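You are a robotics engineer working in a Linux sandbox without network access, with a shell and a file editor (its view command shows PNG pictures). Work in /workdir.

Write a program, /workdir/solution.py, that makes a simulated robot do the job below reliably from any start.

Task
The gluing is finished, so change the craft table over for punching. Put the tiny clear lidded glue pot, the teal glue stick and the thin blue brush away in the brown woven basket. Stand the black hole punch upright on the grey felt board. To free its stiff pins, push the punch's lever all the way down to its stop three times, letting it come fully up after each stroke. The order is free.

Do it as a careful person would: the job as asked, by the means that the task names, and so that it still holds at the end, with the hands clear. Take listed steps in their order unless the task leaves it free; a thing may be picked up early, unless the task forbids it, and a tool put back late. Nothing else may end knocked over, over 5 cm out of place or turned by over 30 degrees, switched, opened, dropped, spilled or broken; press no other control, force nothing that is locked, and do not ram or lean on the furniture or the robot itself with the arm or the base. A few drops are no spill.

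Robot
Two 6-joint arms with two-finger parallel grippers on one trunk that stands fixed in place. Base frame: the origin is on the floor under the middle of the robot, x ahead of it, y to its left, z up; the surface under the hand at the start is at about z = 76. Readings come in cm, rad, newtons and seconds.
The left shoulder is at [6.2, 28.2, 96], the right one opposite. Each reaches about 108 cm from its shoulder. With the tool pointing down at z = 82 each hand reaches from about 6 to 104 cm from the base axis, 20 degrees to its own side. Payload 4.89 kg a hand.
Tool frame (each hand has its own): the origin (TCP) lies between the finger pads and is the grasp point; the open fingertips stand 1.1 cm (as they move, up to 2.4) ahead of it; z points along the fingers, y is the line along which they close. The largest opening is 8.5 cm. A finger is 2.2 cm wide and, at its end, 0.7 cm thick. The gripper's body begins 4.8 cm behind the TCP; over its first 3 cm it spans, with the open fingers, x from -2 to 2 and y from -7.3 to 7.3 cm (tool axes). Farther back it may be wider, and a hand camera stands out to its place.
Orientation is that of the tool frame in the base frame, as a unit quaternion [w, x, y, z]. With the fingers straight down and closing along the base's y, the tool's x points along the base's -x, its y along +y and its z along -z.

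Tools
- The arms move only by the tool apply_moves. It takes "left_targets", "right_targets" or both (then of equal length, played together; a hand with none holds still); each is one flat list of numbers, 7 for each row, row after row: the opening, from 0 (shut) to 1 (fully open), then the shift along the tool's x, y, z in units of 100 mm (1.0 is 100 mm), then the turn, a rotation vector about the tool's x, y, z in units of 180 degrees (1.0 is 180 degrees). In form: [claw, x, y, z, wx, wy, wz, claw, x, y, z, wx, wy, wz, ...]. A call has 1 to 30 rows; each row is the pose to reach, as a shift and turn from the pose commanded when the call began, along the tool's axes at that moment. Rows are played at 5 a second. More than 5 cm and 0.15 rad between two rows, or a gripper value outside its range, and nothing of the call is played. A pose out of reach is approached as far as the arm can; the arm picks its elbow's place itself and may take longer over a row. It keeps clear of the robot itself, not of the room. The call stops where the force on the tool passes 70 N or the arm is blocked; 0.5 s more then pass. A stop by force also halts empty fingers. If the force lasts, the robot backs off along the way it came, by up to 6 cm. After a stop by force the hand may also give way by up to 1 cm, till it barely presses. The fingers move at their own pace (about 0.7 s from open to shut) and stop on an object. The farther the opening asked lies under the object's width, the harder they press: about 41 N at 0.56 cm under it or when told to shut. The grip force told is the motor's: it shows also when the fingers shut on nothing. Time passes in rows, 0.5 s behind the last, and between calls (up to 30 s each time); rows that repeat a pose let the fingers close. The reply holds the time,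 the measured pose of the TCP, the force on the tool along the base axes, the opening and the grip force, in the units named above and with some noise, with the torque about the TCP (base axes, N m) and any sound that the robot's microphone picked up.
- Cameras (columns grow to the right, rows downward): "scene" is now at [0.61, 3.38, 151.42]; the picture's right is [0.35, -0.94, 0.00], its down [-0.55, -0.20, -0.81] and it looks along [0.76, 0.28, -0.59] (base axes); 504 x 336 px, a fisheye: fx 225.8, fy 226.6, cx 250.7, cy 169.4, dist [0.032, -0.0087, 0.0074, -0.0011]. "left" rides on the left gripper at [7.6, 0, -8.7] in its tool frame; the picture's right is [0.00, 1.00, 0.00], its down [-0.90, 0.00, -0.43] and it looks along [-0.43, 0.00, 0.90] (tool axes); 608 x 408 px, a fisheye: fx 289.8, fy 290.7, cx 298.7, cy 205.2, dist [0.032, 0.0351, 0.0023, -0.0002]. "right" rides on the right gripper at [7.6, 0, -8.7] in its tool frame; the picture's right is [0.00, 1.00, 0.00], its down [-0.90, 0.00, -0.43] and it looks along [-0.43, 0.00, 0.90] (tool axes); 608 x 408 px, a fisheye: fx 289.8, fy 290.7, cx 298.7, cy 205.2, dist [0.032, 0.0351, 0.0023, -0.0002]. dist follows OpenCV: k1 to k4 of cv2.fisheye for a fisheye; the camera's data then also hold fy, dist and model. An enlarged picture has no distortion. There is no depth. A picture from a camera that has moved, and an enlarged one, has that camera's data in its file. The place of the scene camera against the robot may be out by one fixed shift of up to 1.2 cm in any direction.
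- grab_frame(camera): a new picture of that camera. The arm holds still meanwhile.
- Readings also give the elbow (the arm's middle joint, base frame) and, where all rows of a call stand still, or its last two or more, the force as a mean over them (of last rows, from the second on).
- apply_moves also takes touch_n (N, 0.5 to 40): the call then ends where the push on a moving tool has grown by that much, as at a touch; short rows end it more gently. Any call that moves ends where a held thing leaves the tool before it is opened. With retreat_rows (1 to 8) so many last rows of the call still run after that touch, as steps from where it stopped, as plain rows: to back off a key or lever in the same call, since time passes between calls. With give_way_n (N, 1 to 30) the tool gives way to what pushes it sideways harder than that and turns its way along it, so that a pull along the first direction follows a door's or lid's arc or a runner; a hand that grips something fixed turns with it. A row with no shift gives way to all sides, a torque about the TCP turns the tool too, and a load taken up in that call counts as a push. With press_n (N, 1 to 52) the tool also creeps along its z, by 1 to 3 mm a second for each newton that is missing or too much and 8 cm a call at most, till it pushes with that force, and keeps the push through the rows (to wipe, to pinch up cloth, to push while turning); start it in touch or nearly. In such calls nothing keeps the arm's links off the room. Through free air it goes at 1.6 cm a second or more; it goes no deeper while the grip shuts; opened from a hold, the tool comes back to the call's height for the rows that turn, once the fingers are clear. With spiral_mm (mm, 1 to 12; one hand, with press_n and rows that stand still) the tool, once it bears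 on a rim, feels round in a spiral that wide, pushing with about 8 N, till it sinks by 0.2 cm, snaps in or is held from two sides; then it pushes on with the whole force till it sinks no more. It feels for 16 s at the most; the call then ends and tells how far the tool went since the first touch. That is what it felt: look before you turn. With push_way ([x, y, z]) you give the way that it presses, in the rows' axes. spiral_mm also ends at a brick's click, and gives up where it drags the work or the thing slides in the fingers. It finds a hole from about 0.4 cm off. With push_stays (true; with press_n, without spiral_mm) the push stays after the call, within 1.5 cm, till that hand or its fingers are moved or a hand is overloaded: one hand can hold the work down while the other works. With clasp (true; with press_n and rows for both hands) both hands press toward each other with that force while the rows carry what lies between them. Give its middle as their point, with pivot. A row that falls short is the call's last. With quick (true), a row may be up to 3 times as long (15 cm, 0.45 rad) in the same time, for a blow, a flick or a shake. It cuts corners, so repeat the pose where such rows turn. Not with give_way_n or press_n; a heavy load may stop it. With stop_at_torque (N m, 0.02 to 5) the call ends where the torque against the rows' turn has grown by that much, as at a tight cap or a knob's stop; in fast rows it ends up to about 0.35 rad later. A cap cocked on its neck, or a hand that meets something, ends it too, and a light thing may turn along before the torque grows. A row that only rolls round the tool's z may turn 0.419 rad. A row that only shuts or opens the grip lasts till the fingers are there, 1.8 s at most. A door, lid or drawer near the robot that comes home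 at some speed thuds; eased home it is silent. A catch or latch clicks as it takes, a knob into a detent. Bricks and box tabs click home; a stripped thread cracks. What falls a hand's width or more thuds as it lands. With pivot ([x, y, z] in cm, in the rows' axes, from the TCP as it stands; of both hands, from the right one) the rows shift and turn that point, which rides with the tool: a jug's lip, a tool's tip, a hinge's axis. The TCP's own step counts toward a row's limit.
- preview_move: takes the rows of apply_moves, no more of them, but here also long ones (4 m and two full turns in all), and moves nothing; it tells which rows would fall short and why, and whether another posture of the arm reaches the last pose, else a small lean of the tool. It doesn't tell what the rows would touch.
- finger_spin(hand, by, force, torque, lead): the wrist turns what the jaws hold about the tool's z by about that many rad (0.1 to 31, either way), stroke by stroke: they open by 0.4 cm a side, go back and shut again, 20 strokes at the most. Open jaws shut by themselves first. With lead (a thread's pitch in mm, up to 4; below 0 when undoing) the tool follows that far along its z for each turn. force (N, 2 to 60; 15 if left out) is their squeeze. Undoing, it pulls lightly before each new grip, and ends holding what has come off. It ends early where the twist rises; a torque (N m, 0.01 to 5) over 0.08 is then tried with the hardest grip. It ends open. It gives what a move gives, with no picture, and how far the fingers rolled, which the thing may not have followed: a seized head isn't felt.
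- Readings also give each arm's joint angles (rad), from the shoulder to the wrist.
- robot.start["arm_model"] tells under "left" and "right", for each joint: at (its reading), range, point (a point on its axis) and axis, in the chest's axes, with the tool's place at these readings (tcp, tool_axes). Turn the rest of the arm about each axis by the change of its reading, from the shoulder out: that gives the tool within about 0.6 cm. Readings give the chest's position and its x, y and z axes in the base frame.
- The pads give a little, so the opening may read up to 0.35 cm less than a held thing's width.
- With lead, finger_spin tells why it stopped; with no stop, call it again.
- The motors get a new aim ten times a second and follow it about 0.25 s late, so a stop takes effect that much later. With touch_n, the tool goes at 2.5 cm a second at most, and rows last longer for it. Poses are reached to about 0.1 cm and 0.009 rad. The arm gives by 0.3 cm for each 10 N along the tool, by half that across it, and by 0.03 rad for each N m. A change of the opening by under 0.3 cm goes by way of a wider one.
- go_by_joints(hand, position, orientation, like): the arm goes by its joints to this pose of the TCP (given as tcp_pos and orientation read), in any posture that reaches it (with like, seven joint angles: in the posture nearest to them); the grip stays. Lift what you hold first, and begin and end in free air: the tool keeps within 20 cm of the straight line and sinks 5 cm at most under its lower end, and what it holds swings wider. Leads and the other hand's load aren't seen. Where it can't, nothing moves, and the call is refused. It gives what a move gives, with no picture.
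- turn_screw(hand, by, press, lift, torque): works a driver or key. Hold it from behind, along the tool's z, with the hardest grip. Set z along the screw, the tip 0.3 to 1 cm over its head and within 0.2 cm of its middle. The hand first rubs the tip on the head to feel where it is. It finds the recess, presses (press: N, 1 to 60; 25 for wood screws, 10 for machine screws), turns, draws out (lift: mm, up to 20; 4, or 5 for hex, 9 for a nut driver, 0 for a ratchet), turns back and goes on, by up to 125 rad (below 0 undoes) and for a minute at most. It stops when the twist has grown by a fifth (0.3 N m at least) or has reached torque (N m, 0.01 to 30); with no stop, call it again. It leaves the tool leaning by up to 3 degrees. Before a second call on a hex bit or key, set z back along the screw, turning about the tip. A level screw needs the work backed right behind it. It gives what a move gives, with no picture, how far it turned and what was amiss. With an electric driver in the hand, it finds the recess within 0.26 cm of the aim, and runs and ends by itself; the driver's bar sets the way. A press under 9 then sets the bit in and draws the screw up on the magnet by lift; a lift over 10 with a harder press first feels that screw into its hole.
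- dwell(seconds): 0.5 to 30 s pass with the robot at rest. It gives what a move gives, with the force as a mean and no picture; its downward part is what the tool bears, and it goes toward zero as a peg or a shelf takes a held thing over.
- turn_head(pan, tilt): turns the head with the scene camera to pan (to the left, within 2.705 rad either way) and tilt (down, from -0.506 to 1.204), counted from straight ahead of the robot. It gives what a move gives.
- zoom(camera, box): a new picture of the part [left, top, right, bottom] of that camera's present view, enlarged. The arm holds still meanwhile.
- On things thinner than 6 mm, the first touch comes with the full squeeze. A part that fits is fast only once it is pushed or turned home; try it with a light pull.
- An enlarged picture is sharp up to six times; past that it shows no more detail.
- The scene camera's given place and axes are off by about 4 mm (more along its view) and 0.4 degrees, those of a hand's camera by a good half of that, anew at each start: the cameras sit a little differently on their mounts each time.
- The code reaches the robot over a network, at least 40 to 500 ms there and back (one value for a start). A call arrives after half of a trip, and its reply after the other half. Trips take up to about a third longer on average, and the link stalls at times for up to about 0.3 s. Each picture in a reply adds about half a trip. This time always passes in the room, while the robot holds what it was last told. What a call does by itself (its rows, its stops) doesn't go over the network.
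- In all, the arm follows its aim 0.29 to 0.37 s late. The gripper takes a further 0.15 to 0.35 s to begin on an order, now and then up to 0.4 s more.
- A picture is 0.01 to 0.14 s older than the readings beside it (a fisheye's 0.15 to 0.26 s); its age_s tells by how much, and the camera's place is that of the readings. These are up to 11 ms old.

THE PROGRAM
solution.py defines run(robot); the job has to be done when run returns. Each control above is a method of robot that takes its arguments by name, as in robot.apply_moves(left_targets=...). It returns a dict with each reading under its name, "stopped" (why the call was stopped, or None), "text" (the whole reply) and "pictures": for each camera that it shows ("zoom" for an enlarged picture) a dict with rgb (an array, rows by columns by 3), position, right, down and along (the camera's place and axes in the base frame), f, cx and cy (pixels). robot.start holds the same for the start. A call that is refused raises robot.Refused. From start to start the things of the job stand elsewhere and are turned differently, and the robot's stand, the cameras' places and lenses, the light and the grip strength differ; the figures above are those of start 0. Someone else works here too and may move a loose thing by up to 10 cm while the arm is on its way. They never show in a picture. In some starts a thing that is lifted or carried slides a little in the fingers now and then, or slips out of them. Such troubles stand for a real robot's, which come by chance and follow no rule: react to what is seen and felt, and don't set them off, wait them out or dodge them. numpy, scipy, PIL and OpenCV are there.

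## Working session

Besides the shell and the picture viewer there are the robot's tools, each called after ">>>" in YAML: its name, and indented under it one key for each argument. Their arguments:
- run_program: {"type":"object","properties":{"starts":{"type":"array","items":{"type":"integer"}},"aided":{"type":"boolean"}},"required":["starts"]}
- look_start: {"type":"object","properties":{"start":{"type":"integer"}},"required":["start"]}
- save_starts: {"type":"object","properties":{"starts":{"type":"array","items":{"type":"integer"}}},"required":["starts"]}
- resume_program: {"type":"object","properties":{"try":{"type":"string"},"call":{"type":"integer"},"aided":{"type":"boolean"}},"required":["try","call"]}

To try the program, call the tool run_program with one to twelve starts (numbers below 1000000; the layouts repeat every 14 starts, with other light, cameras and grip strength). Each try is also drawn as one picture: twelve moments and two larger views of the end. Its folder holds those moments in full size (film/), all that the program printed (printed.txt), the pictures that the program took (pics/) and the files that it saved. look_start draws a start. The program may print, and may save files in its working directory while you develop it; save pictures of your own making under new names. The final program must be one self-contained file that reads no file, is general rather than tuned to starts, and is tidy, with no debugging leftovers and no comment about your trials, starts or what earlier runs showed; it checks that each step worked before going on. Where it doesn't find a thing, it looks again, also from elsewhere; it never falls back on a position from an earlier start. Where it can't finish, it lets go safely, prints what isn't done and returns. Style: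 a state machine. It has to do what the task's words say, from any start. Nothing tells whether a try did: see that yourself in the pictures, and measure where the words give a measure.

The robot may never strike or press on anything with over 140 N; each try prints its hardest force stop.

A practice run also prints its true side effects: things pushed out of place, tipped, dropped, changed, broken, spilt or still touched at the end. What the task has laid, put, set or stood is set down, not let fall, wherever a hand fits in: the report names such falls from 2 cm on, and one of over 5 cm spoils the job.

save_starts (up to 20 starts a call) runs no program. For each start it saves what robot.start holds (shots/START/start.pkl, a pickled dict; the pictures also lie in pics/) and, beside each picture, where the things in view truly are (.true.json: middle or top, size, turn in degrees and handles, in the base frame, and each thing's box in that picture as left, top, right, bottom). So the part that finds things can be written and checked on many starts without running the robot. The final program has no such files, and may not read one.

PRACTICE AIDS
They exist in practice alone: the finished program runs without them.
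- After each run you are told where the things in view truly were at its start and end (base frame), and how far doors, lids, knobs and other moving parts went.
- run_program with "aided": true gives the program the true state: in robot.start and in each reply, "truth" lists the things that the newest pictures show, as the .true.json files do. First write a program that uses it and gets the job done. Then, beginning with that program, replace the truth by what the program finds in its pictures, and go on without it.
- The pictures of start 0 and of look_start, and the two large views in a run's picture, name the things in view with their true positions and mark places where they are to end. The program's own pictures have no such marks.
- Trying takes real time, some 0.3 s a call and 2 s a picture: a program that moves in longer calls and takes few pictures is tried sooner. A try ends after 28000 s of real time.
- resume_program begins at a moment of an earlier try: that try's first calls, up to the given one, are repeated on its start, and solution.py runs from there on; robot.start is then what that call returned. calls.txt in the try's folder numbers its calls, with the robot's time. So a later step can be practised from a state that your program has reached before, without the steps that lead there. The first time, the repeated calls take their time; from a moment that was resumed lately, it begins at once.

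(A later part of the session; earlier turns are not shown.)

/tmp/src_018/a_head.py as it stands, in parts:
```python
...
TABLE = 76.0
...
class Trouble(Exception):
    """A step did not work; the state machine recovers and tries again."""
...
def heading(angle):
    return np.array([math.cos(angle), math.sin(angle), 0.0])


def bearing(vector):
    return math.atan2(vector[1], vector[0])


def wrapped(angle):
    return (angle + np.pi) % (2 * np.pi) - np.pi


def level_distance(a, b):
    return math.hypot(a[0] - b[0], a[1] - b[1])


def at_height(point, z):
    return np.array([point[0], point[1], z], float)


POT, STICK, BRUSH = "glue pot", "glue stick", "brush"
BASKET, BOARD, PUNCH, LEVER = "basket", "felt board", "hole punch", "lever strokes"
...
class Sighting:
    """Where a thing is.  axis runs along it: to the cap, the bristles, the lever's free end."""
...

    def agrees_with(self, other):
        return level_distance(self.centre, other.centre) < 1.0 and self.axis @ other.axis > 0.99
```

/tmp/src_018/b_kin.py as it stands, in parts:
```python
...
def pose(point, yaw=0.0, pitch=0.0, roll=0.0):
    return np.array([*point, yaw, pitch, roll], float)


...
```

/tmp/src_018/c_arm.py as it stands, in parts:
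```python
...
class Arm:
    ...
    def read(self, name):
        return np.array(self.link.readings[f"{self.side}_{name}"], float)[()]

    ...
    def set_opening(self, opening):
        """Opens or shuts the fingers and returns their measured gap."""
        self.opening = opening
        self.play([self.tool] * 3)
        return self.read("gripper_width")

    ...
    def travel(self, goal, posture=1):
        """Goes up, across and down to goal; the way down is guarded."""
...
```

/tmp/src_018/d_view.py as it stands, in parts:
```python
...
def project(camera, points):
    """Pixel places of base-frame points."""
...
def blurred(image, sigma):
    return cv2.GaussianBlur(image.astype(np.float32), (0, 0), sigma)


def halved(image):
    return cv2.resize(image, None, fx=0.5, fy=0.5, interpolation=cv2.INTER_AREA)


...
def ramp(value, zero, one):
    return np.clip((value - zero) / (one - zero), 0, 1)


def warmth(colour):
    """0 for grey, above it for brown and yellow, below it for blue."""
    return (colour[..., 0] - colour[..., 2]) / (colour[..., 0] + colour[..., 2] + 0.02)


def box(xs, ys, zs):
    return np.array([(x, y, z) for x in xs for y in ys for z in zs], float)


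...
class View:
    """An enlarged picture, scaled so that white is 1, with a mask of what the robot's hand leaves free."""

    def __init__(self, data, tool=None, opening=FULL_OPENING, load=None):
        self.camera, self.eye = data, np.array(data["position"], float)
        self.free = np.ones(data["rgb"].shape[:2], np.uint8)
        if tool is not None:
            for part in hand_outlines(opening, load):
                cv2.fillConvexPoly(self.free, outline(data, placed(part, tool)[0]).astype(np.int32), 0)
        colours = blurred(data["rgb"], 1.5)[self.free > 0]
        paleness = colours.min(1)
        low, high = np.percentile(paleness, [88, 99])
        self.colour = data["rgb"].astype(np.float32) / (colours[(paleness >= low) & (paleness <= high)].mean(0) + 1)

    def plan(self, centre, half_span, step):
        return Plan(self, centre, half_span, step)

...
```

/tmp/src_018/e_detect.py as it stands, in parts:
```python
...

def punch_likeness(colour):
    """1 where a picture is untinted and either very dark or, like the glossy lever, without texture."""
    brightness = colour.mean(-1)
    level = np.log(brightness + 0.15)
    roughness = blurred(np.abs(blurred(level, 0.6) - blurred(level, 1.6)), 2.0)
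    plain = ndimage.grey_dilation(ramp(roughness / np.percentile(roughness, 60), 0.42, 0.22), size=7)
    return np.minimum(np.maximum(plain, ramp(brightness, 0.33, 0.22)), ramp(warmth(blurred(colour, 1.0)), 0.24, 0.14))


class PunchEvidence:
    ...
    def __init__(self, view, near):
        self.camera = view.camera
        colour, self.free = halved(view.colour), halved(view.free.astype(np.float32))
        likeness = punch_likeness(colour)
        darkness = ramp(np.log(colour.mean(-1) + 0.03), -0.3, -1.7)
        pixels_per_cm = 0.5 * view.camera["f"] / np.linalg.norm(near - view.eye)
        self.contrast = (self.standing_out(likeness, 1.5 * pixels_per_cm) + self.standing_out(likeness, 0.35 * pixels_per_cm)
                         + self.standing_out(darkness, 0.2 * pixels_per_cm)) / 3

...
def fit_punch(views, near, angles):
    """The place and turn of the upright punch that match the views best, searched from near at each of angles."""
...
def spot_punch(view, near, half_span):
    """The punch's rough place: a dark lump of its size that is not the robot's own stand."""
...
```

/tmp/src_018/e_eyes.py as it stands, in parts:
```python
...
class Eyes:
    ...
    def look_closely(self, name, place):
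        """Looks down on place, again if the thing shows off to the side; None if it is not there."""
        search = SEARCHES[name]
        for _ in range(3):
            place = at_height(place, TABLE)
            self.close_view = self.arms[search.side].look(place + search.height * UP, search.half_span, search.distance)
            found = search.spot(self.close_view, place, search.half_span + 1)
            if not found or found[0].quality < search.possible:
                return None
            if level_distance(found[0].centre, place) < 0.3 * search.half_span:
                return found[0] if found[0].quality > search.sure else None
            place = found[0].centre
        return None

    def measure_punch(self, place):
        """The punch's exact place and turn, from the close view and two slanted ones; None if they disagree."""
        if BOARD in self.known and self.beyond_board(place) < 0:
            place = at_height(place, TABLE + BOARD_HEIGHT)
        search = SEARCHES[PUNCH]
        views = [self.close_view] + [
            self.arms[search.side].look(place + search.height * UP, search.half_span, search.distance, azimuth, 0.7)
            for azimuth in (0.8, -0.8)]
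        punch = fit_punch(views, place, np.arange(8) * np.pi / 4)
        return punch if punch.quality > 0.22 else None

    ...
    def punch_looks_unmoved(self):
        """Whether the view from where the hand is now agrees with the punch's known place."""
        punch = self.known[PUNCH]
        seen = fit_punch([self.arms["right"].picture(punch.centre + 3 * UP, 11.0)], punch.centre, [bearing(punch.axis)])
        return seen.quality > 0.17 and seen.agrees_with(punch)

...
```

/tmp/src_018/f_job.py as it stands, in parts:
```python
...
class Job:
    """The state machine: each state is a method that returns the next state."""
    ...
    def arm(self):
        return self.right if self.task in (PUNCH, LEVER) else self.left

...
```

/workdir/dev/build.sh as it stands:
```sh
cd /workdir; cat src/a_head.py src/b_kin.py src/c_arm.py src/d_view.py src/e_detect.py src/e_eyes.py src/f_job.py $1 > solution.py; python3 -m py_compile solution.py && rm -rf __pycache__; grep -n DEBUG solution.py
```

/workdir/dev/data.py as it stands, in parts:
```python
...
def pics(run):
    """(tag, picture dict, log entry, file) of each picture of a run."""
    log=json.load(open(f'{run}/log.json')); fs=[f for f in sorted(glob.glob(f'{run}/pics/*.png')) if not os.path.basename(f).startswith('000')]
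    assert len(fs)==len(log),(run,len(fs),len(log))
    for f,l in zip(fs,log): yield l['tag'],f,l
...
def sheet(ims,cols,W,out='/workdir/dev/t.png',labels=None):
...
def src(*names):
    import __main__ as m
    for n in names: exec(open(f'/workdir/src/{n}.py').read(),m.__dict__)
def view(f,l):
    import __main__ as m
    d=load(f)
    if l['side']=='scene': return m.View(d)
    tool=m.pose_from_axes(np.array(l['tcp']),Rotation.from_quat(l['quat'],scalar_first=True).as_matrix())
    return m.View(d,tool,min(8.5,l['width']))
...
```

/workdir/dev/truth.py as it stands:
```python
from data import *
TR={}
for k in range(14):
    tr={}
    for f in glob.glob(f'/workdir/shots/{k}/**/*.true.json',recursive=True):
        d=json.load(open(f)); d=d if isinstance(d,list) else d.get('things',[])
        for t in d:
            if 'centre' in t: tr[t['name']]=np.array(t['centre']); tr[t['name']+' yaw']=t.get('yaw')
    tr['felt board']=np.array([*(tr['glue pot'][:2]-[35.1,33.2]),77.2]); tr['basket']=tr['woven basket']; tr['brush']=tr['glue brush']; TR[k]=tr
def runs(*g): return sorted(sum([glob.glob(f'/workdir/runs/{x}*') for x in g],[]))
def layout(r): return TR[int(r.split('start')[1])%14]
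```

```bash
cd /workdir; grep -n "glue stick" runs/012_start113/trace.txt | cut -c1-170 | head -50; sed -n 1,12p runs/012_start113/calls.txt | cut -c1-200; grep -n -B3 -A3 "left the tool" runs/012_start113/calls.txt runs/012_start107/calls.txt | cut -c1-250; grep -A12 "carry_punch" runs/012_start107/trace.txt | cut -c1-170 | head -40; cat runs/012_start107/printed.txt
```

```text
18:62.3 50 7 find_thing glue stick [ 49.23  28.41 105.28   0.     0.34   0.  ] 8.52
19:       6 glue stick [([64.47, 0.8, 77.23], -54.7, 0.8)]
20:       7 glue stick [([64.58, 2.01, 80.85], 'U', 0.97)]
21:65.9 53 8 approach_thing glue stick [ 68.6    0.81 106.28   0.     0.34   0.  ] 8.52
22:       8 glue stick [([64.82, 2.0, 80.85], 'U', 0.86)]
23:70.8 58 9 reach_down glue stick [64.58  2.01 91.5   0.    0.    0.  ] 8.52
24:76.8 63 9 grasp_thing glue stick [64.82  2.   85.5   0.    0.    0.  ] 4.52
25:80.5 66 9 carry_thing glue stick [64.82  2.   89.5   0.    0.    0.  ] 2.48
26:82.7 68 9 recover glue stick [ 64.67   2.1  101.49  -0.    -0.    -0.  ] 0.0
27:82.7 68 9 let_go glue stick [ 64.67   2.1  101.49  -0.    -0.    -0.  ] 0.0
28:86.7 72 9 find_thing glue stick [ 64.67   2.1  102.99  -0.    -0.    -0.  ] 0.99
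30:       9 glue stick []
31:       10 glue stick []
32:       11 glue stick []
33:       12 glue stick [([64.84, 2.1, 80.85], 'U', 0.97)]
34:100.5 84 13 approach_thing glue stick [ 68.8    2.11 106.28   0.     0.34   0.  ] 8.47
35:       13 glue stick [([65.12, 2.04, 80.85], 'U', 0.86)]
36:105.5 89 14 reach_down glue stick [64.84  2.1  91.5   0.    0.    0.  ] 8.47
37:111.5 94 14 grasp_thing glue stick [65.12  2.04 85.5   0.    0.    0.  ] 4.5
38:115.2 97 14 carry_thing glue stick [65.12  2.04 89.5   0.    0.    0.  ] 2.42
40:121.0 101 15 set_thing_down glue stick [ 42.7  28.4 103.    0.    0.    0. ] 2.42
41:134.2 109 15 let_go glue stick [43.   28.5  86.15  0.    0.    0.  ] 2.42
42:139.3 114 15 check_basket glue stick [43.  28.5 95.9  0.   0.   0. ] 3.44
44:       15 glue stick [([42.75, 28.4, 81.55], 'U', 0.91)]
1 0.1 s preview_move
2 2.6 s apply_moves
3 2.7 s preview_move
4 4.4 s apply_moves
5 4.5 s zoom
6 5.0 s preview_move
7 6.9 s apply_moves
8 7.1 s zoom
9 8.3 s preview_move
10 11.0 s apply_moves
11 11.1 s zoom
12 12.2 s preview_move
221.9 156 22 carry_punch hole punch [ 45.14 -50.99  82.88   2.59  -0.09  -1.35] 0.94
227.4 160 22 recover hole punch [ 50.16 -28.13  85.85   1.89  -0.09  -1.34] 0.0
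227.4 160 22 let_go hole punch [ 50.16 -28.13  85.85   1.89  -0.09  -1.34] 0.0
234.1 165 22 find_punch hole punch [ 5.667e+01 -2.610e+01  9.823e+01  1.890e+00 -9.000e-02 -1.340e+00] 3.62
       22 felt board [([49.5, -9.25, 77.2], 90.0, 2.74)]
       23 hole punch [([45.41, -38.63, 76.0], 'U', 0.86)]
       24 hole punch [([45.41, -38.88, 76.0], 'U', 0.85)]
       26 fit [([45.37, -39.0, 76.0], 55.0, 0.37)]
257.2 182 27 approach_lever hole punch [ 38.06 -31.36  97.99  -0.8   -0.36   0.  ] 8.51
       27 fit [([45.57, -39.05, 76.0], 56.4, 0.34)]
269.5 187 28 pinch_lever hole punch [ 51.5  -30.24  84.59  -0.61   0.     1.33] 3.6
275.6 190 28 carry_punch hole punch [ 47.61 -35.8   82.9   -0.61   0.     1.33] 0.96
       28 felt board [([49.0, -8.75, 77.2], 90.0, 2.47)]
283.4 196 29 set_punch_down hole punch [ 53.16 -10.59  85.7   -1.92   0.     1.33] 0.96
287.1 198 29 let_go hole punch [ 53.16 -10.59  84.08  -1.92   0.     1.33] 0.96
293.8 203 29 check_punch hole punch [ 59.55 -12.91  98.13  -1.92   0.     1.33] 3.61
       29 felt board [([49.5, -9.25, 77.2], 90.0, 2.51)]
       30 hole punch [([49.25, -8.75, 76.0], 'U', 0.97)]
       32 fit [([49.4, -8.89, 77.2], -20.1, 0.35)]
314.6 217 33 find_lever lever strokes [41.9  -1.23 99.19 -0.8  -0.36  0.  ] 8.51
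       33 fit [([48.99, -8.89, 77.2], -18.7, 0.39)]
326.8 226 34 stroke_lever lever strokes [52.41 -9.99 86.93 -0.35  0.    0.  ] 0.0
331.1 229 34 release_lever lever strokes [52.41 -9.99 83.43 -0.35  0.    0.  ] 0.0
336.3 233 34 stroke_lever lever strokes [52.41 -9.99 86.97 -0.35  0.    0.  ] 0.0
   [stop] 227.4 stopped in row 14 (right hand): the held thing left the tool; the commanded pose is now the measured one
hole punch: stopped in row 14 (right hand): the held thing left the tool; the commanded pose is now the measured one
All done.
```

View /workdir/runs/012_start113/film.png

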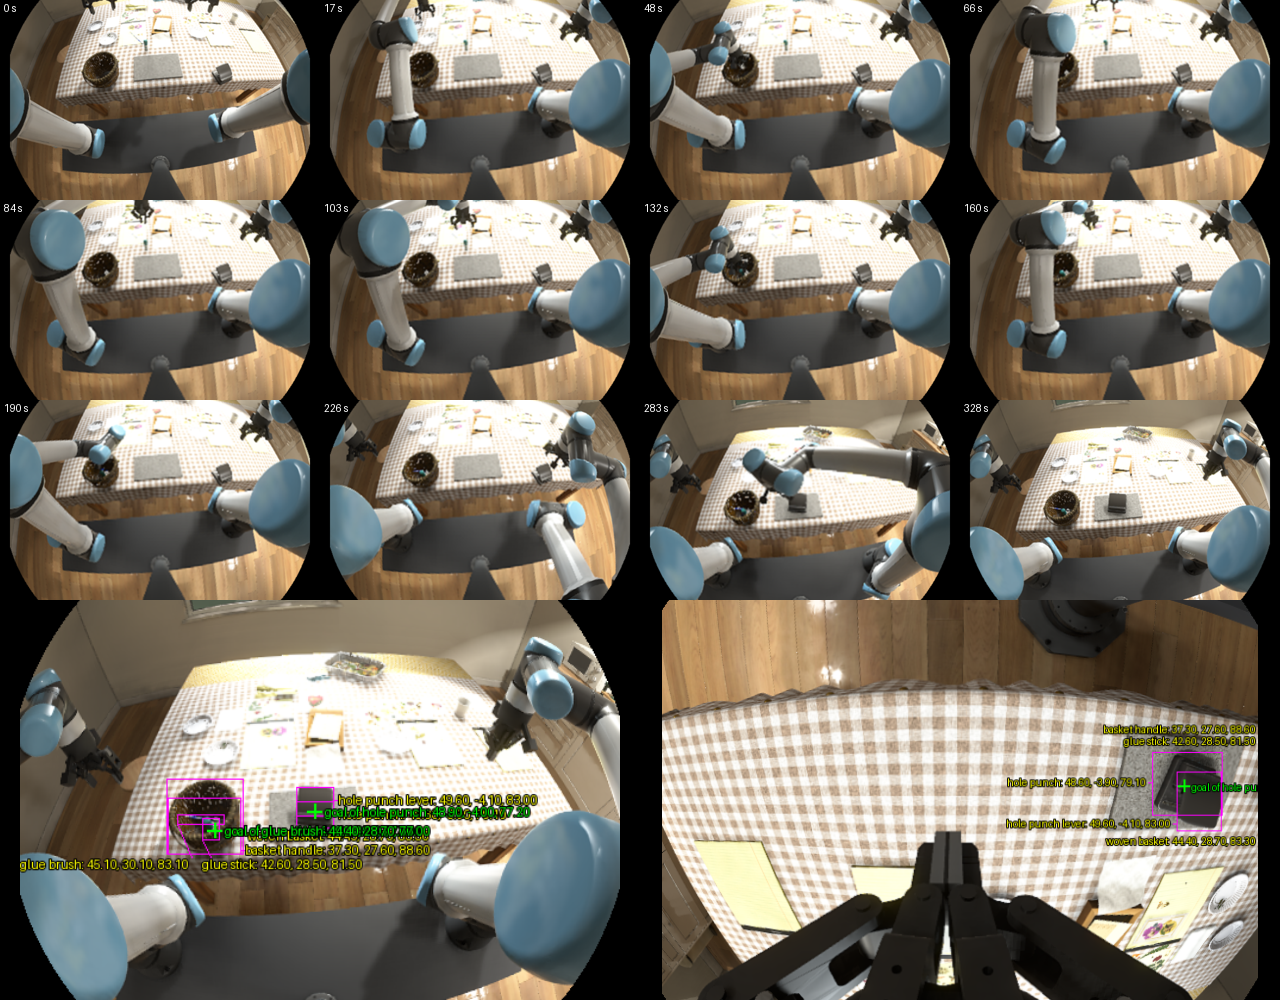

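```bash
cd /workdir/dev; cat > fits.py <<'E'
from truth import *; import re,ast,sys,math
for r in runs(*sys.argv[1:]):
    last=None; tag=''; out=[]
    for l in open(r+'/trace.txt'):
        m=re.match(r'\s+(\d+) (\D+) (\[.*\])',l)
        if not m: tag=l.split()[3]; continue
        if m[2]!='fit': continue
        c,a,q=ast.literal_eval(m[3])[0]
        if tag in('approach_lever','leave_lever') or (tag=='find_lever' and int(m[1])==li+1 and last):
            out.append(f"{tag[:6]} d={math.dist(c[:2],last[0][:2]):.1f} a={(a-last[1]+180)%360-180:.0f} q={q:.2f}")
        else: last=(c,a,q); out.append(f'[{q:.2f}]')
        li=int(m[1])
    print(r[-3:],' | '.join(out))
E
python3 fits.py 011 012 018
```

```text
100 [0.40] | approa d=0.4 a=1 q=0.14 | [0.41] | [0.37] | find_l d=0.1 a=0 q=0.40 | leave_ d=0.2 a=1 q=0.41
101 [0.41] | approa d=0.2 a=0 q=0.49 | [0.43] | find_l d=0.1 a=0 q=0.47 | leave_ d=0.3 a=-0 q=0.47
102 [0.44] | approa d=0.3 a=-2 q=0.17 | [0.45] | [0.42] | find_l d=0.1 a=0 q=0.40 | leave_ d=0.6 a=-1 q=0.44
103 [0.32] | approa d=0.5 a=2 q=0.51 | [0.29] | find_l d=0.0 a=1 q=0.32 | leave_ d=0.5 a=1 q=0.32
104 [0.37] | approa d=0.3 a=-1 q=0.32 | [0.38] | find_l d=0.1 a=0 q=0.40 | leave_ d=0.4 a=1 q=0.41
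105 [0.32] | approa d=0.4 a=6 q=0.41 | [0.34] | find_l d=0.2 a=0 q=0.41 | leave_ d=0.3 a=0 q=0.41
106 [0.31] | approa d=1.3 a=3 q=0.42 | [0.32] | [0.31] | find_l d=0.3 a=2 q=0.29 | leave_ d=0.3 a=0 q=0.29
107 [0.36] | approa d=0.2 a=-0 q=0.43 | [0.37] | approa d=0.2 a=1 q=0.34 | [0.35] | find_l d=0.4 a=1 q=0.39 | leave_ d=0.5 a=1 q=0.39
108 [0.40] | approa d=0.3 a=2 q=0.28 | [0.40] | find_l d=0.0 a=0 q=0.41 | leave_ d=0.3 a=2 q=0.41
109 [0.37] | [0.36] | [0.37]
110 [0.33] | approa d=0.5 a=-1 q=0.30 | [0.30] | find_l d=0.1 a=-1 q=0.39 | leave_ d=0.4 a=-1 q=0.39
111 [0.39] | approa d=0.1 a=0 q=0.32 | [0.38] | find_l d=0.3 a=-0 q=0.45 | leave_ d=0.7 a=-1 q=0.46
112 [0.35] | approa d=0.3 a=1 q=0.44 | [0.34] | find_l d=0.3 a=2 q=0.31 | leave_ d=0.2 a=2 q=0.32
113 [0.39] | approa d=0.6 a=-0 q=0.30 | [0.36] | find_l d=0.2 a=-0 q=0.46 | leave_ d=0.6 a=0 q=0.47
114 [0.44] | approa d=0.6 a=1 q=0.33 | [0.43] | find_l d=0.1 a=-0 q=0.44 | leave_ d=0.2 a=1 q=0.43
117 [0.29] | approa d=1.2 a=0 q=0.45
196 [0.36] | approa d=1.1 a=-1 q=0.44 | [0.37] | [0.39] | approa d=0.1 a=-2 q=0.40 | [0.31] | find_l d=0.6 a=0 q=0.32 | leave_ d=0.4 a=2 q=0.32
197 [0.42] | approa d=0.3 a=-0 q=0.27 | [0.38] | find_l d=0.5 a=1 q=0.38 | leave_ d=0.7 a=2 q=0.38
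198 [0.41] | approa d=0.7 a=-0 q=0.24 | [0.38]
199 [0.41] | approa d=0.7 a=1 q=0.37 | [0.43] | find_l d=0.3 a=-0 q=0.46 | leave_ d=0.4 a=-0 q=0.46
200 [0.41] | approa d=0.0 a=-1 q=0.24 | [0.33] | find_l d=0.1 a=0 q=0.43 | leave_ d=0.5 a=0 q=0.43
201 [0.34] | approa d=0.4 a=1 q=0.41 | [0.23] | find_l d=0.6 a=5 q=0.22 | leave_ d=0.3 a=-5 q=0.23
202 [0.46] | approa d=0.4 a=-0 q=0.33 | [0.44] | find_l d=0.2 a=1 q=0.45 | leave_ d=0.4 a=0 q=0.45
203 [0.35] | approa d=0.3 a=1 q=0.48 | [0.39] | find_l d=0.1 a=0 q=0.44 | leave_ d=0.3 a=0 q=0.46
204 [0.39] | approa d=0.6 a=2 q=0.45 | [0.33] | find_l d=0.3 a=1 q=0.31 | leave_ d=0.5 a=1 q=0.32
205 [0.33] | approa d=1.2 a=-0 q=0.36 | [0.31] | [0.35] | find_l d=0.4 a=0 q=0.40 | leave_ d=0.2 a=1 q=0.37
206 [0.39] | approa d=0.4 a=2 q=0.27 | [0.39] | find_l d=0.1 a=1 q=0.41 | leave_ d=0.2 a=2 q=0.41
207 [0.39] | approa d=0.6 a=-6 q=0.40 | [0.35] | find_l d=0.2 a=-0 q=0.43 | leave_ d=0.5 a=-0 q=0.40
```

```bash
cd /workdir/dev; cat > v1.py <<'E'
from truth import *; import sys
src('a_head','b_kin','c_arm','d_view','e_detect')
r=runs('018_start201')[0]; P=list(pics(r)); idx=[i for i,p in enumerate(P) if 'check_punch' in p[0] or 'lever strokes' in p[0]]
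print([(i,P[i][0]) for i in idx])
ims=[]
for i in idx[1:5]:
    v=view(*P[i][1:]); ims.append(v.colour*.8)
for i in idx[1:5]:
    v=view(*P[i][1:]); ims.append(punch_likeness(halved(v.colour)))
sheet(ims,4,320)
E
python3 v1.py; grep -A8 check_punch ../runs/018_start201/trace.txt | cut -c1-150
```

```text
[(24, 'check_punch hole punch'), (25, 'check_punch hole punch'), (26, 'check_punch hole punch'), (27, 'check_punch hole punch'), (28, 'find_lever lever strokes'), (29, 'leave_lever lever strokes')]
267.0 180 24 check_punch hole punch [ 4.365e+01  2.400e-01  9.820e+01  1.680e+00 -7.000e-02  1.340e+00] 3.61
       24 felt board [([54.25, 0.75, 77.2], 90.0, 2.68)]
       25 hole punch [([52.5, 2.25, 76.0], 'U', 0.92)]
       27 fit [([54.29, 0.79, 77.2], 169.5, 0.23)]
289.0 196 28 find_lever lever strokes [45.17  9.78 99.22 -0.8  -0.36  0.  ] 8.52
       28 fit [([53.73, 1.06, 77.2], 174.7, 0.22)]
301.1 205 29 stroke_lever lever strokes [51.15  1.38 86.95 -0.18  0.    0.  ] 0.0
305.2 208 29 release_lever lever strokes [51.15  1.38 83.44 -0.18  0.    0.  ] 0.0
310.5 212 29 stroke_lever lever strokes [51.15  1.38 86.97 -0.18  0.    0.  ] 0.0
```

View /workdir/dev/t.png

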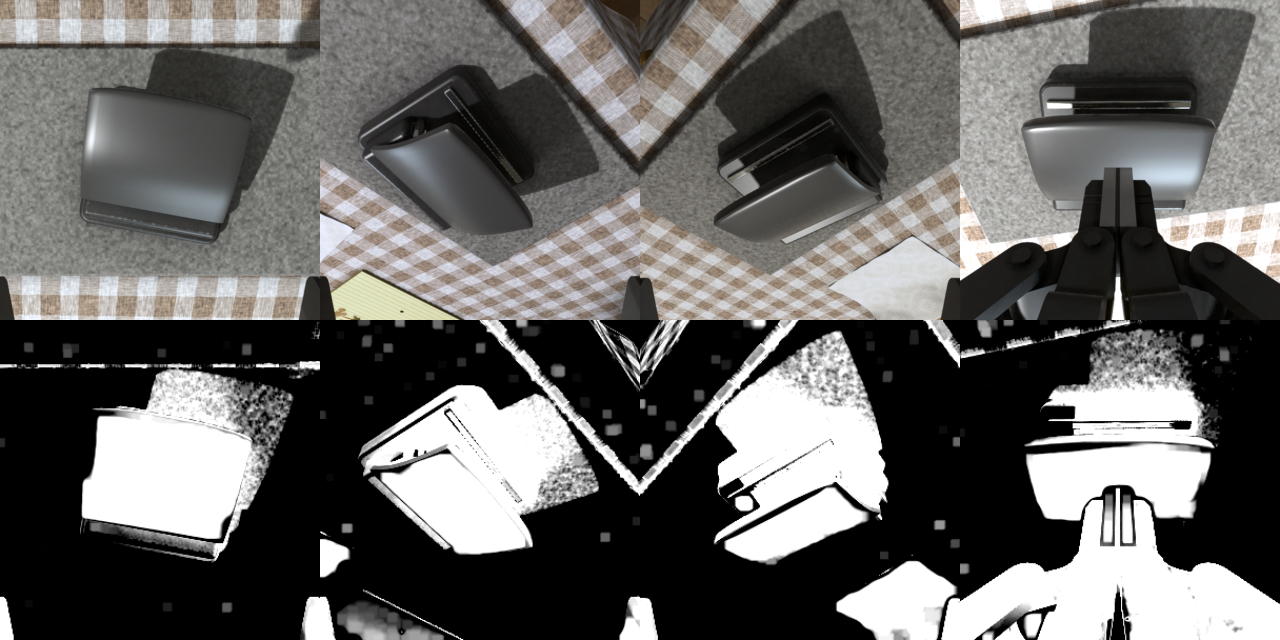

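```bash
cd /workdir; ls runs/018_start201 runs/018_start201/film | head -40; ls runs/018_start201/pics | head -8; cat dev/q12.py | head -40
```

```text
runs/018_start201:
calls.txt
film
film.png
log.json
pics
printed.txt
solution.py
trace.txt

runs/018_start201/film:
00_0s.png
01_18s.png
02_41s.png
03_65s.png
04_84s.png
05_106s.png
06_135s.png
07_163s.png
08_193s.png
09_247s.png
10_290s.png
11_335s.png
000_left.json
000_left.png
000_right.json
000_right.png
000_scene.json
000_scene.png
005_zoom.json
005_zoom.png
from data import *; src('a_head','b_kin','c_arm','d_view','e_detect','e_eyes','f_job')
import time,collections
rng=np.random.default_rng(0); C=collections.Counter()
for i in range(130):
    board=np.array([rng.choice([49,54]),rng.choice([-9,-4,1]),77.2]); ob=[Post(board+[0,35,0],13,TABLE+14.6)]
    p=Sighting(at_height(board+[rng.uniform(-13,-3),rng.uniform(-54,-20),0],76),heading(rng.uniform(1.6,3.8)))
    out=f'{board[:2]} {p.centre[:2]} {math.degrees(bearing(p.axis)):.0f}'
    for n in range(4):
        t0=time.time(); c,t,st=plan_pinch('right',p,board,ob,[])
        if st: out+=f' -> {st} {c:.1f}'; break
        try: w,po=plan_slide('right',p,board,ob)
        except Trouble: n=9; break
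        turn=w[-1][3]-w[0][3]; rel=Rotation.from_euler('z',turn).apply(p.centre-w[1][:3])
        p=Sighting(at_height(w[-1][:3]+rel+rng.normal(size=3)*.7,76),heading(bearing(p.axis)+turn*rng.uniform(.7,1))); out+=f' | p{po} yaw {w[0][3]:.1f} turn {turn:.1f} {p.centre[:2]} {math.degrees(bearing(p.axis)):.0f} {time.time()-t0:.1f}s'
    C[n]+=1
    if n>1 or (n and i<25): print(out)
print(C)
```

```bash
cd /workdir; python3 - <<'E'
import re
p='src/d_view.py'; s=open(p).read()
old=s[s.index('        colours = blurred(data["rgb"], 1.5)'):s.index('    def plan(self')]
new='''        colours = blurred(data["rgb"], 1.5)[self.free > 0]
        tint = palest(colours[colours.max(1) <= max(250, np.percentile(colours.max(1), 20))])
        self.colour = data["rgb"].astype(np.float32) / (tint / tint.mean() * palest(colours).mean())

'''
s=s.replace(old,new)
s=s.replace('''def box(xs, ys, zs):''','''def palest(colours):
    """The mean of the palest colours, glints apart."""
    paleness = colours.min(1)
    low, high = np.percentile(paleness, [88, 99])
    return colours[(paleness >= low) & (paleness <= high)].mean(0) + 1


def box(xs, ys, zs):''')
s=s.replace('''    """An enlarged picture, scaled so that white is 1, with a mask of what the robot's hand leaves free."""
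''','''    """An enlarged picture with a mask of what the robot's hand leaves free.

    Its colours are scaled so that white is 1; the tint of white is taken from what is not overexposed.
    """
''')
open(p,'w').write(s)
E
cat > dev/pb.py <<'E'
from truth import *; import sys,re,ast,pickle
src('a_head','b_kin','c_arm','d_view','e_detect')
def cases(*g):
    for r in runs(*g):
        L=layout(r); P=list(pics(r)); tag=''; pinch=None; tools={}
        p0=Sighting(at_height(L['hole punch'],76.),heading(0)); cur=None; li=-5; lastspot=None
        for l in open(r+'/trace.txt'):
            m=re.match(r'\s+(\d+) (\D+) (\[.*\])',l)
            if not m: tag=l.split()[3]; continue
            i=int(m[1])
            if m[2]=='hole punch': lastspot=(i,ast.literal_eval(m[3])[0][0])
            if m[2]=='fit':
                c,a,q=ast.literal_eval(m[3])[0]
                if lastspot and lastspot[0]==i-2: yield r[-3:],tag,[P[k] for k in (i-2,i-1,i)],at_height(lastspot[1],c[2]),c,a,q
def variant(dark,light,rough=(0.42,0.22)):
    def f(colour):
        brightness = colour.mean(-1)
        level = np.log(brightness + 0.15)
        roughness = blurred(np.abs(blurred(level, 0.6) - blurred(level, 1.6)), 2.0)
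        plain = ndimage.grey_dilation(ramp(roughness / np.percentile(roughness, 60), *rough), size=7)
        return np.minimum(np.maximum(plain, ramp(brightness, light, dark)), ramp(warmth(blurred(colour, 1.0)), 0.24, 0.14))
    return f
if __name__=='__main__':
    V=[variant(.22,.33),variant(.15,.25),variant(.1,.18)]
    for n,tag,T,near,c,a,q in cases(*sys.argv[1:]):
        views=[view(*t[1:]) for t in T]; out=f'{n} {tag[:5]} was {q:.2f}'
        for f in V:
            punch_likeness=f; s=fit_punch(views,near,np.arange(8)*np.pi/4)
            w=fit_punch(views,near,[bearing(s.axis)+k*np.pi/2 for k in (1,2,3)])
            out+=f' | q {s.quality:.2f} d {level_distance(s.centre,c):.1f} a {math.degrees(wrapped(bearing(s.axis)-math.radians(a))):4.0f} other {w.quality if w.axis@s.axis<.9 else 0:.2f}'
        print(out,flush=True)
E
cd dev; (python3 pb.py 011 012 > /tmp/pa.txt 2>&1 & python3 pb.py 018 > /tmp/pb.txt 2>&1; wait); cat /tmp/pa.txt /tmp/pb.txt
```

```text
100 find_ was 0.40 | q 0.40 d 0.0 a    0 other 0.26 | q 0.35 d 0.1 a   -1 other 0.25 | q 0.30 d 0.0 a   -1 other 0.21
100 find_ was 0.41 | q 0.41 d 0.0 a   -0 other 0.26 | q 0.36 d 0.0 a   -0 other 0.25 | q 0.31 d 0.1 a   -1 other 0.21
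100 check was 0.37 | q 0.37 d 0.0 a    0 other 0.29 | q 0.38 d 0.0 a   -0 other 0.27 | q 0.35 d 0.0 a    0 other 0.22
101 find_ was 0.41 | q 0.41 d 0.0 a   -0 other 0.25 | q 0.39 d 0.0 a   -0 other 0.25 | q 0.35 d 0.0 a   -0 other 0.21
101 check was 0.43 | q 0.43 d 0.0 a   -0 other 0.27 | q 0.43 d 0.1 a   -1 other 0.27 | q 0.41 d 0.1 a   -1 other 0.24
102 find_ was 0.44 | q 0.44 d 0.0 a    0 other 0.27 | q 0.41 d 0.0 a    0 other 0.25 | q 0.36 d 0.1 a    1 other 0.20
102 find_ was 0.45 | q 0.45 d 0.0 a    0 other 0.28 | q 0.41 d 0.0 a    0 other 0.25 | q 0.36 d 0.1 a   -0 other 0.20
102 check was 0.42 | q 0.42 d 0.0 a    0 other 0.31 | q 0.41 d 0.1 a   -0 other 0.27 | q 0.40 d 0.0 a   -0 other 0.22
103 find_ was 0.32 | q 0.32 d 0.0 a   -0 other 0.23 | q 0.30 d 0.1 a   -1 other 0.21 | q 0.27 d 0.1 a   -1 other 0.18
103 check was 0.29 | q 0.29 d 0.0 a    0 other 0.21 | q 0.30 d 0.1 a   -0 other 0.21 | q 0.28 d 0.2 a    1 other 0.16
104 find_ was 0.37 | q 0.37 d 0.0 a    0 other 0.30 | q 0.33 d 0.1 a   -0 other 0.26 | q 0.32 d 0.0 a    0 other 0.22
104 check was 0.38 | q 0.38 d 0.0 a   -0 other 0.29 | q 0.38 d 0.0 a    0 other 0.25 | q 0.34 d 0.1 a    1 other 0.21
105 find_ was 0.32 | q 0.32 d 0.0 a   -0 other 0.21 | q 0.32 d 0.2 a    3 other 0.21 | q 0.30 d 0.3 a    3 other 0.15
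105 check was 0.34 | q 0.34 d 0.0 a    0 other 0.24 | q 0.36 d 0.0 a    0 other 0.23 | q 0.38 d 0.0 a   -0 other 0.20
106 find_ was 0.31 | q 0.32 d 0.1 a    0 other 0.19 | q 0.29 d 0.1 a   -1 other 0.18 | q 0.26 d 0.8 a   -1 other 0.16
106 find_ was 0.32 | q 0.31 d 0.0 a    0 other 0.19 | q 0.28 d 0.7 a   -1 other 0.19 | q 0.27 d 0.8 a   -1 other 0.16
106 check was 0.31 | q 0.31 d 0.0 a   -0 other 0.22 | q 0.28 d 0.0 a   -0 other 0.21 | q 0.28 d 0.0 a   -0 other 0.17
107 find_ was 0.36 | q 0.36 d 0.0 a   -0 other 0.23 | q 0.36 d 0.2 a   -0 other 0.22 | q 0.34 d 0.1 a    0 other 0.20
107 find_ was 0.37 | q 0.37 d 0.0 a   -0 other 0.23 | q 0.35 d 0.1 a   -1 other 0.23 | q 0.34 d 0.1 a   -1 other 0.21
107 check was 0.35 | q 0.35 d 0.0 a   -0 other 0.21 | q 0.37 d 0.1 a    0 other 0.22 | q 0.38 d 0.1 a    0 other 0.22
108 find_ was 0.40 | q 0.39 d 0.0 a   -0 other 0.28 | q 0.35 d 0.0 a    0 other 0.26 | q 0.32 d 0.0 a    1 other 0.24
108 check was 0.40 | q 0.40 d 0.0 a    0 other 0.29 | q 0.39 d 0.1 a   -0 other 0.22 | q 0.39 d 0.0 a    0 other 0.23
109 find_ was 0.37 | q 0.38 d 0.0 a    0 other 0.25 | q 0.36 d 0.1 a   -1 other 0.23 | q 0.32 d 0.1 a   -1 other 0.19
109 find_ was 0.36 | q 0.37 d 0.2 a    0 other 0.26 | q 0.36 d 0.2 a    1 other 0.23 | q 0.32 d 0.1 a    0 other 0.18
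109 find_ was 0.37 | q 0.37 d 0.0 a   -0 other 0.26 | q 0.37 d 0.1 a   -0 other 0.22 | q 0.31 d 0.1 a   -1 other 0.18
110 find_ was 0.33 | q 0.33 d 0.0 a   -0 other 0.25 | q 0.31 d 0.1 a   -1 other 0.22 | q 0.31 d 0.1 a   -1 other 0.24
110 check was 0.30 | q 0.30 d 0.0 a   -0 other 0.25 | q 0.32 d 0.1 a   -1 other 0.24 | q 0.35 d 0.1 a   -1 other 0.18
111 find_ was 0.39 | q 0.39 d 0.0 a    0 other 0.31 | q 0.36 d 0.0 a    1 other 0.28 | q 0.32 d 0.0 a    0 other 0.22
111 check was 0.38 | q 0.38 d 0.0 a    0 other 0.22 | q 0.38 d 0.0 a   -0 other 0.25 | q 0.34 d 0.0 a   -0 other 0.23
112 find_ was 0.35 | q 0.35 d 0.0 a   -0 other 0.24 | q 0.30 d 0.1 a    0 other 0.21 | q 0.26 d 0.2 a    0 other 0.16
112 check was 0.34 | q 0.34 d 0.0 a    0 other 0.19 | q 0.32 d 0.1 a    1 other 0.23 | q 0.30 d 0.1 a    0 other 0.21
113 find_ was 0.39 | q 0.39 d 0.0 a    0 other 0.24 | q 0.39 d 0.0 a    0 other 0.23 | q 0.36 d 0.1 a    1 other 0.23
113 check was 0.36 | q 0.36 d 0.0 a    0 other 0.26 | q 0.38 d 0.1 a   -0 other 0.25 | q 0.37 d 0.0 a   -0 other 0.20
114 find_ was 0.44 | q 0.44 d 0.0 a   -0 other 0.31 | q 0.38 d 0.1 a   -0 other 0.26 | q 0.31 d 0.1 a   -0 other 0.21
114 check was 0.43 | q 0.43 d 0.0 a   -0 other 0.29 | q 0.38 d 0.2 a   -0 other 0.27 | q 0.34 d 0.1 a   -0 other 0.22
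117 find_ was 0.29 | q 0.29 d 0.0 a    0 other 0.20 | q 0.28 d 0.1 a   -0 other 0.22 | q 0.25 d 0.1 a    0 other 0.20
196 find_ was 0.36 | q 0.36 d 0.0 a    0 other 0.24 | q 0.30 d 0.0 a    0 other 0.21 | q 0.27 d 0.2 a    0 other 0.18
196 find_ was 0.37 | q 0.37 d 0.0 a    0 other 0.23 | q 0.33 d 0.2 a    0 other 0.21 | q 0.27 d 0.2 a   -0 other 0.17
196 find_ was 0.39 | q 0.39 d 0.0 a    0 other 0.26 | q 0.34 d 0.1 a   -0 other 0.23 | q 0.25 d 0.2 a    0 other 0.20
196 check was 0.31 | q 0.32 d 0.0 a    0 other 0.21 | q 0.31 d 0.4 a   -0 other 0.24 | q 0.29 d 0.5 a   -1 other 0.18
197 find_ was 0.42 | q 0.42 d 0.0 a    0 other 0.24 | q 0.43 d 0.1 a    1 other 0.24 | q 0.38 d 0.1 a    1 other 0.22
197 check was 0.38 | q 0.38 d 0.0 a    0 other 0.24 | q 0.38 d 0.1 a   -0 other 0.23 | q 0.38 d 0.1 a    0 other 0.21
198 find_ was 0.41 | q 0.41 d 0.0 a   -0 other 0.30 | q 0.40 d 0.0 a   -0 other 0.26 | q 0.33 d 0.0 a   -0 other 0.21
198 find_ was 0.38 | q 0.38 d 0.0 a    0 other 0.27 | q 0.36 d 0.1 a    0 other 0.26 | q 0.32 d 0.1 a    0 other 0.21
199 find_ was 0.41 | q 0.41 d 0.0 a   -0 other 0.24 | q 0.38 d 0.1 a    0 other 0.23 | q 0.34 d 0.2 a    1 other 0.20
199 check was 0.43 | q 0.43 d 0.0 a   -0 other 0.24 | q 0.41 d 0.0 a   -0 other 0.25 | q 0.38 d 0.1 a   -2 other 0.22
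200 find_ was 0.41 | q 0.41 d 0.0 a    0 other 0.28 | q 0.37 d 0.0 a   -0 other 0.27 | q 0.31 d 0.0 a   -0 other 0.20
200 check was 0.33 | q 0.33 d 0.0 a   -0 other 0.24 | q 0.36 d 0.0 a    0 other 0.22 | q 0.34 d 0.1 a   -0 other 0.18
201 find_ was 0.34 | q 0.34 d 0.0 a    0 other 0.23 | q 0.33 d 0.1 a   -0 other 0.20 | q 0.31 d 0.1 a   -0 other 0.21
201 check was 0.23 | q 0.23 d 0.0 a   -0 other 0.19 | q 0.25 d 0.1 a   -2 other 0.16 | q 0.28 d 0.0 a   -1 other 0.18
202 find_ was 0.46 | q 0.45 d 0.1 a    0 other 0.30 | q 0.41 d 0.1 a    0 other 0.25 | q 0.37 d 0.2 a    0 other 0.23
202 check was 0.44 | q 0.44 d 0.0 a    0 other 0.28 | q 0.44 d 0.0 a   -0 other 0.27 | q 0.42 d 0.0 a    0 other 0.21
203 find_ was 0.35 | q 0.35 d 0.0 a   -0 other 0.22 | q 0.33 d 0.1 a   -0 other 0.23 | q 0.33 d 0.2 a   -0 other 0.16
203 check was 0.39 | q 0.39 d 0.0 a    0 other 0.26 | q 0.40 d 0.1 a    0 other 0.26 | q 0.38 d 0.1 a    0 other 0.24
204 find_ was 0.39 | q 0.39 d 0.0 a   -0 other 0.24 | q 0.33 d 0.0 a    0 other 0.20 | q 0.25 d 0.1 a   -2 other 0.16
204 check was 0.33 | q 0.33 d 0.0 a    0 other 0.17 | q 0.30 d 0.0 a   -1 other 0.21 | q 0.28 d 0.1 a   -1 other 0.20
205 find_ was 0.33 | q 0.33 d 0.0 a    0 other 0.24 | q 0.26 d 0.2 a   -1 other 0.21 | q 0.20 d 0.2 a   -2 other 0.14
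205 find_ was 0.31 | q 0.31 d 0.0 a    0 other 0.21 | q 0.24 d 0.1 a    0 other 0.20 | q 0.18 d 0.1 a    0 other 0.14
205 check was 0.35 | q 0.35 d 0.0 a   -0 other 0.26 | q 0.35 d 0.0 a   -0 other 0.24 | q 0.32 d 0.0 a    0 other 0.22
206 find_ was 0.39 | q 0.39 d 0.0 a   -0 other 0.24 | q 0.36 d 0.0 a    1 other 0.23 | q 0.33 d 0.0 a    1 other 0.22
206 check was 0.39 | q 0.39 d 0.0 a    0 other 0.29 | q 0.36 d 0.0 a    0 other 0.29 | q 0.36 d 0.0 a    0 other 0.24
207 find_ was 0.39 | q 0.39 d 0.0 a   -1 other 0.26 | q 0.34 d 0.2 a   -0 other 0.24 | q 0.30 d 0.3 a   -1 other 0.22
207 check was 0.35 | q 0.35 d 0.0 a   -0 other 0.19 | q 0.34 d 0.1 a    0 other 0.21 | q 0.29 d 0.0 a   -0 other 0.17
```

```bash
cd /workdir/dev; cat > pb2.py <<'E'
exec(open('pb.py').read().split("if __name__")[0])
def rel(light,dark):
    def f(colour):
        brightness = colour.mean(-1)
        level = np.log(brightness + 0.15)
        roughness = blurred(np.abs(blurred(level, 0.6) - blurred(level, 1.6)), 2.0)
        plain = ndimage.grey_dilation(ramp(roughness / np.percentile(roughness, 60), 0.42,0.22), size=7)
        return np.minimum(np.maximum(plain, ramp(brightness/np.median(brightness), light, dark)), ramp(warmth(blurred(colour, 1.0)), 0.24, 0.14))
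    return f
V=[rel(.46,.3)]
for n,tag,T,near,c,a,q in cases(*sys.argv[1:]):
    views=[view(*t[1:]) for t in T]; out=f'{n} {tag[:5]} was {q:.2f} med {np.median(views[0].colour):.2f} {np.median(views[1].colour):.2f}'
    for f in V:
        punch_likeness=f; s=fit_punch(views,near,np.arange(8)*np.pi/4)
        w=fit_punch(views,near,[bearing(s.axis)+k*np.pi/2 for k in (1,2,3)])
        sp=spot_punch(views[0],at_height(near,76.),13.)[0]
        out+=f' | q {s.quality:.2f} d {level_distance(s.centre,c):.1f} a {math.degrees(wrapped(bearing(s.axis)-math.radians(a))):4.0f} other {w.quality if w.axis@s.axis<.9 else 0:.2f} spot {sp.quality:.2f} {level_distance(sp.centre,c):.1f}'
    print(out,flush=True)
E
(python3 pb2.py 011 012 > /tmp/pa.txt 2>&1 & python3 pb2.py 018 > /tmp/pb.txt 2>&1; wait); cat /tmp/pa.txt /tmp/pb.txt | awk '{print}' | sort -k10 -n | cut -c1-120 | head -24
```

```text
201 check was 0.23 med 0.60 0.57 | q 0.25 d 0.9 a    0 other 0.17 spot 0.89 1.8
106 check was 0.31 med 0.62 0.57 | q 0.27 d 0.3 a    4 other 0.22 spot 0.67 2.8
117 find_ was 0.29 med 0.53 0.60 | q 0.28 d 0.1 a    0 other 0.21 spot 0.70 0.4
103 check was 0.29 med 0.62 0.58 | q 0.29 d 0.1 a    1 other 0.21 spot 0.67 2.3
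204 check was 0.33 med 0.57 0.43 | q 0.29 d 0.0 a    0 other 0.22 spot 0.71 2.4
205 find_ was 0.31 med 0.59 0.62 | q 0.29 d 0.1 a    0 other 0.22 spot 0.84 0.5
106 find_ was 0.32 med 0.70 0.69 | q 0.30 d 0.0 a    0 other 0.17 spot 0.81 0.6
196 check was 0.31 med 0.61 0.57 | q 0.30 d 0.0 a   -0 other 0.24 spot 0.86 1.7
205 find_ was 0.33 med 0.59 0.62 | q 0.30 d 0.0 a    0 other 0.23 spot 0.81 0.4
103 find_ was 0.32 med 0.55 0.61 | q 0.31 d 0.0 a    0 other 0.22 spot 0.74 0.6
105 find_ was 0.32 med 0.49 0.51 | q 0.31 d 0.2 a    2 other 0.21 spot 0.74 0.6
110 check was 0.30 med 0.60 0.55 | q 0.31 d 0.0 a   -0 other 0.25 spot 0.93 0.3
106 find_ was 0.31 med 0.69 0.67 | q 0.32 d 0.1 a    0 other 0.19 spot 0.77 0.5
110 find_ was 0.33 med 0.67 0.67 | q 0.33 d 0.1 a   -1 other 0.25 spot 0.87 0.4
112 check was 0.34 med 0.62 0.56 | q 0.33 d 0.1 a    1 other 0.24 spot 0.81 2.0
203 find_ was 0.35 med 0.41 0.49 | q 0.33 d 0.2 a   -1 other 0.23 spot 0.76 0.6
201 find_ was 0.34 med 0.55 0.62 | q 0.34 d 0.0 a   -0 other 0.21 spot 0.70 0.5
207 check was 0.35 med 0.63 0.56 | q 0.34 d 0.0 a   -0 other 0.22 spot 0.92 0.5
108 find_ was 0.40 med 0.40 0.46 | q 0.35 d 0.0 a    1 other 0.25 spot 0.84 0.2
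112 find_ was 0.35 med 0.70 0.69 | q 0.35 d 0.0 a   -0 other 0.25 spot 0.73 0.4
196 find_ was 0.36 med 0.70 0.70 | q 0.35 d 0.0 a    0 other 0.24 spot 0.72 0.4
205 check was 0.35 med 0.61 0.54 | q 0.35 d 0.0 a   -0 other 0.24 spot 0.92 0.4
206 find_ was 0.39 med 0.32 0.40 | q 0.35 d 0.0 a    0 other 0.24 spot 0.83 0.0
105 check was 0.34 med 0.61 0.57 | q 0.36 d 0.0 a   -0 other 0.23 spot 0.94 0.2
```

```bash
cd /workdir; python3 - <<'E'
p='src/e_detect.py'; s=open(p).read()
s=s.replace('''def punch_likeness(colour):
    """1 where a picture is untinted and either very dark or, like the glossy lever, without texture."""''','''def punch_likeness(colour, black=0.22):
    """1 where a picture is untinted and either as dark as black or, like the glossy lever, without texture."""''')
s=s.replace('''ramp(brightness, 0.33, 0.22)), ramp(warmth(blurred(colour, 1.0)), 0.24, 0.14))''','''ramp(brightness, 1.5 * black, black)), ramp(warmth(blurred(colour, 1.0)), 0.24, 0.14))''')
s=s.replace('''        likeness = punch_likeness(colour)
        darkness''','''        likeness = punch_likeness(colour, 0.11 if near[2] > TABLE else 0.22)   # shadows are darker on the felt
        darkness''')
open(p,'w').write(s)
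p='src/a_head.py'; s=open(p).read()
s=s.replace('''    def agrees_with(self, other):
        return level_distance(self.centre, other.centre) < 1.0 and''','''    def agrees_with(self, other, within=1.0):
        return level_distance(self.centre, other.centre) < within and''')
open(p,'w').write(s)
p='src/e_eyes.py'; s=open(p).read()
s=s.replace("return seen.quality > 0.17 and seen.agrees_with(punch)","return seen.quality > 0.12 and seen.agrees_with(punch, within=1.5)")
s=s.replace("return punch if punch.quality > 0.22 else None","return punch if punch.quality > 0.2 else None")
s=s.replace('''                return found[0] if found[0].quality > search.sure else None
''','''                expected = name in self.known and found[0].agrees_with(self.known[name], within=2.0)
                return found[0] if expected or found[0].quality > search.sure else None
''')
open(p,'w').write(s)
E
cd dev; cat > v2.py <<'E'
from truth import *; import sys
src('a_head','b_kin','c_arm','d_view','e_detect')
ims=[]
for r in runs('018')[:8]:
    L=layout(r)
    for tag,f,l in pics(r):
        if tag=='approach_thing glue pot':
            v=view(f,l); px=project(v.camera,L['glue pot']).astype(int); h=int(v.camera['f']*3/np.linalg.norm(v.eye-L['glue pot']))
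            ims.append(v.camera['rgb'][max(0,px[1]-h):px[1]+h,max(0,px[0]-h):px[0]+h]); break
sheet(ims,4,300)
E
python3 v2.py
```

```text
(no output)
```

View /workdir/dev/t.png

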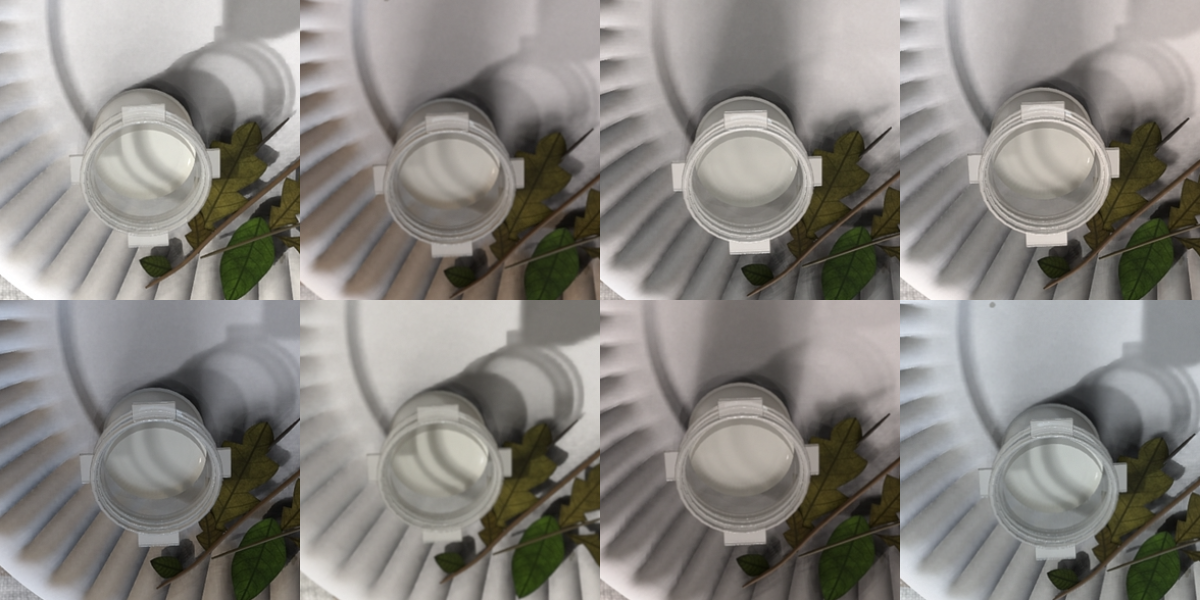

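```bash
cd /workdir; cat > dev/drop.py <<'E'


# ---- drop test
_dropped=set(); _carry=Job.carry_thing
def carry_thing(self):
    if self.task in _dropped: return _carry(self)
    _dropped.add(self.task); arm=self.left
    rng=np.random.default_rng(int(self.link.readings['clock']*10))
    basket=self.eyes.known[BASKET].centre; share=rng.uniform(.15,.55)
    p=arm.tool[:3]+(at_height(basket,arm.tool[2])-arm.tool[:3])*share
    tilt={POT:-1.1,STICK:-.5,BRUSH:0.}[self.task]
    goal=pose(at_height(p,TABLE+{POT:12,STICK:14,BRUSH:17}[self.task]),arm.tool[3] if self.task==BRUSH else rng.uniform(-.8,.8),arm.tool[4]+tilt)
    arm.travel(goal); arm.load=None; arm.set_opening(6.0); arm.set_opening(0.)
    raise Trouble('dropped by the test')
Job.carry_thing=carry_thing
_init=Job.__init__
def init(self,robot):
    _init(self,robot); self.open_tasks=[POT,STICK,BRUSH]
Job.__init__=init
E
sh dev/build.sh "dev/harness.py dev/drop.py"
```

```text
(no output)
```

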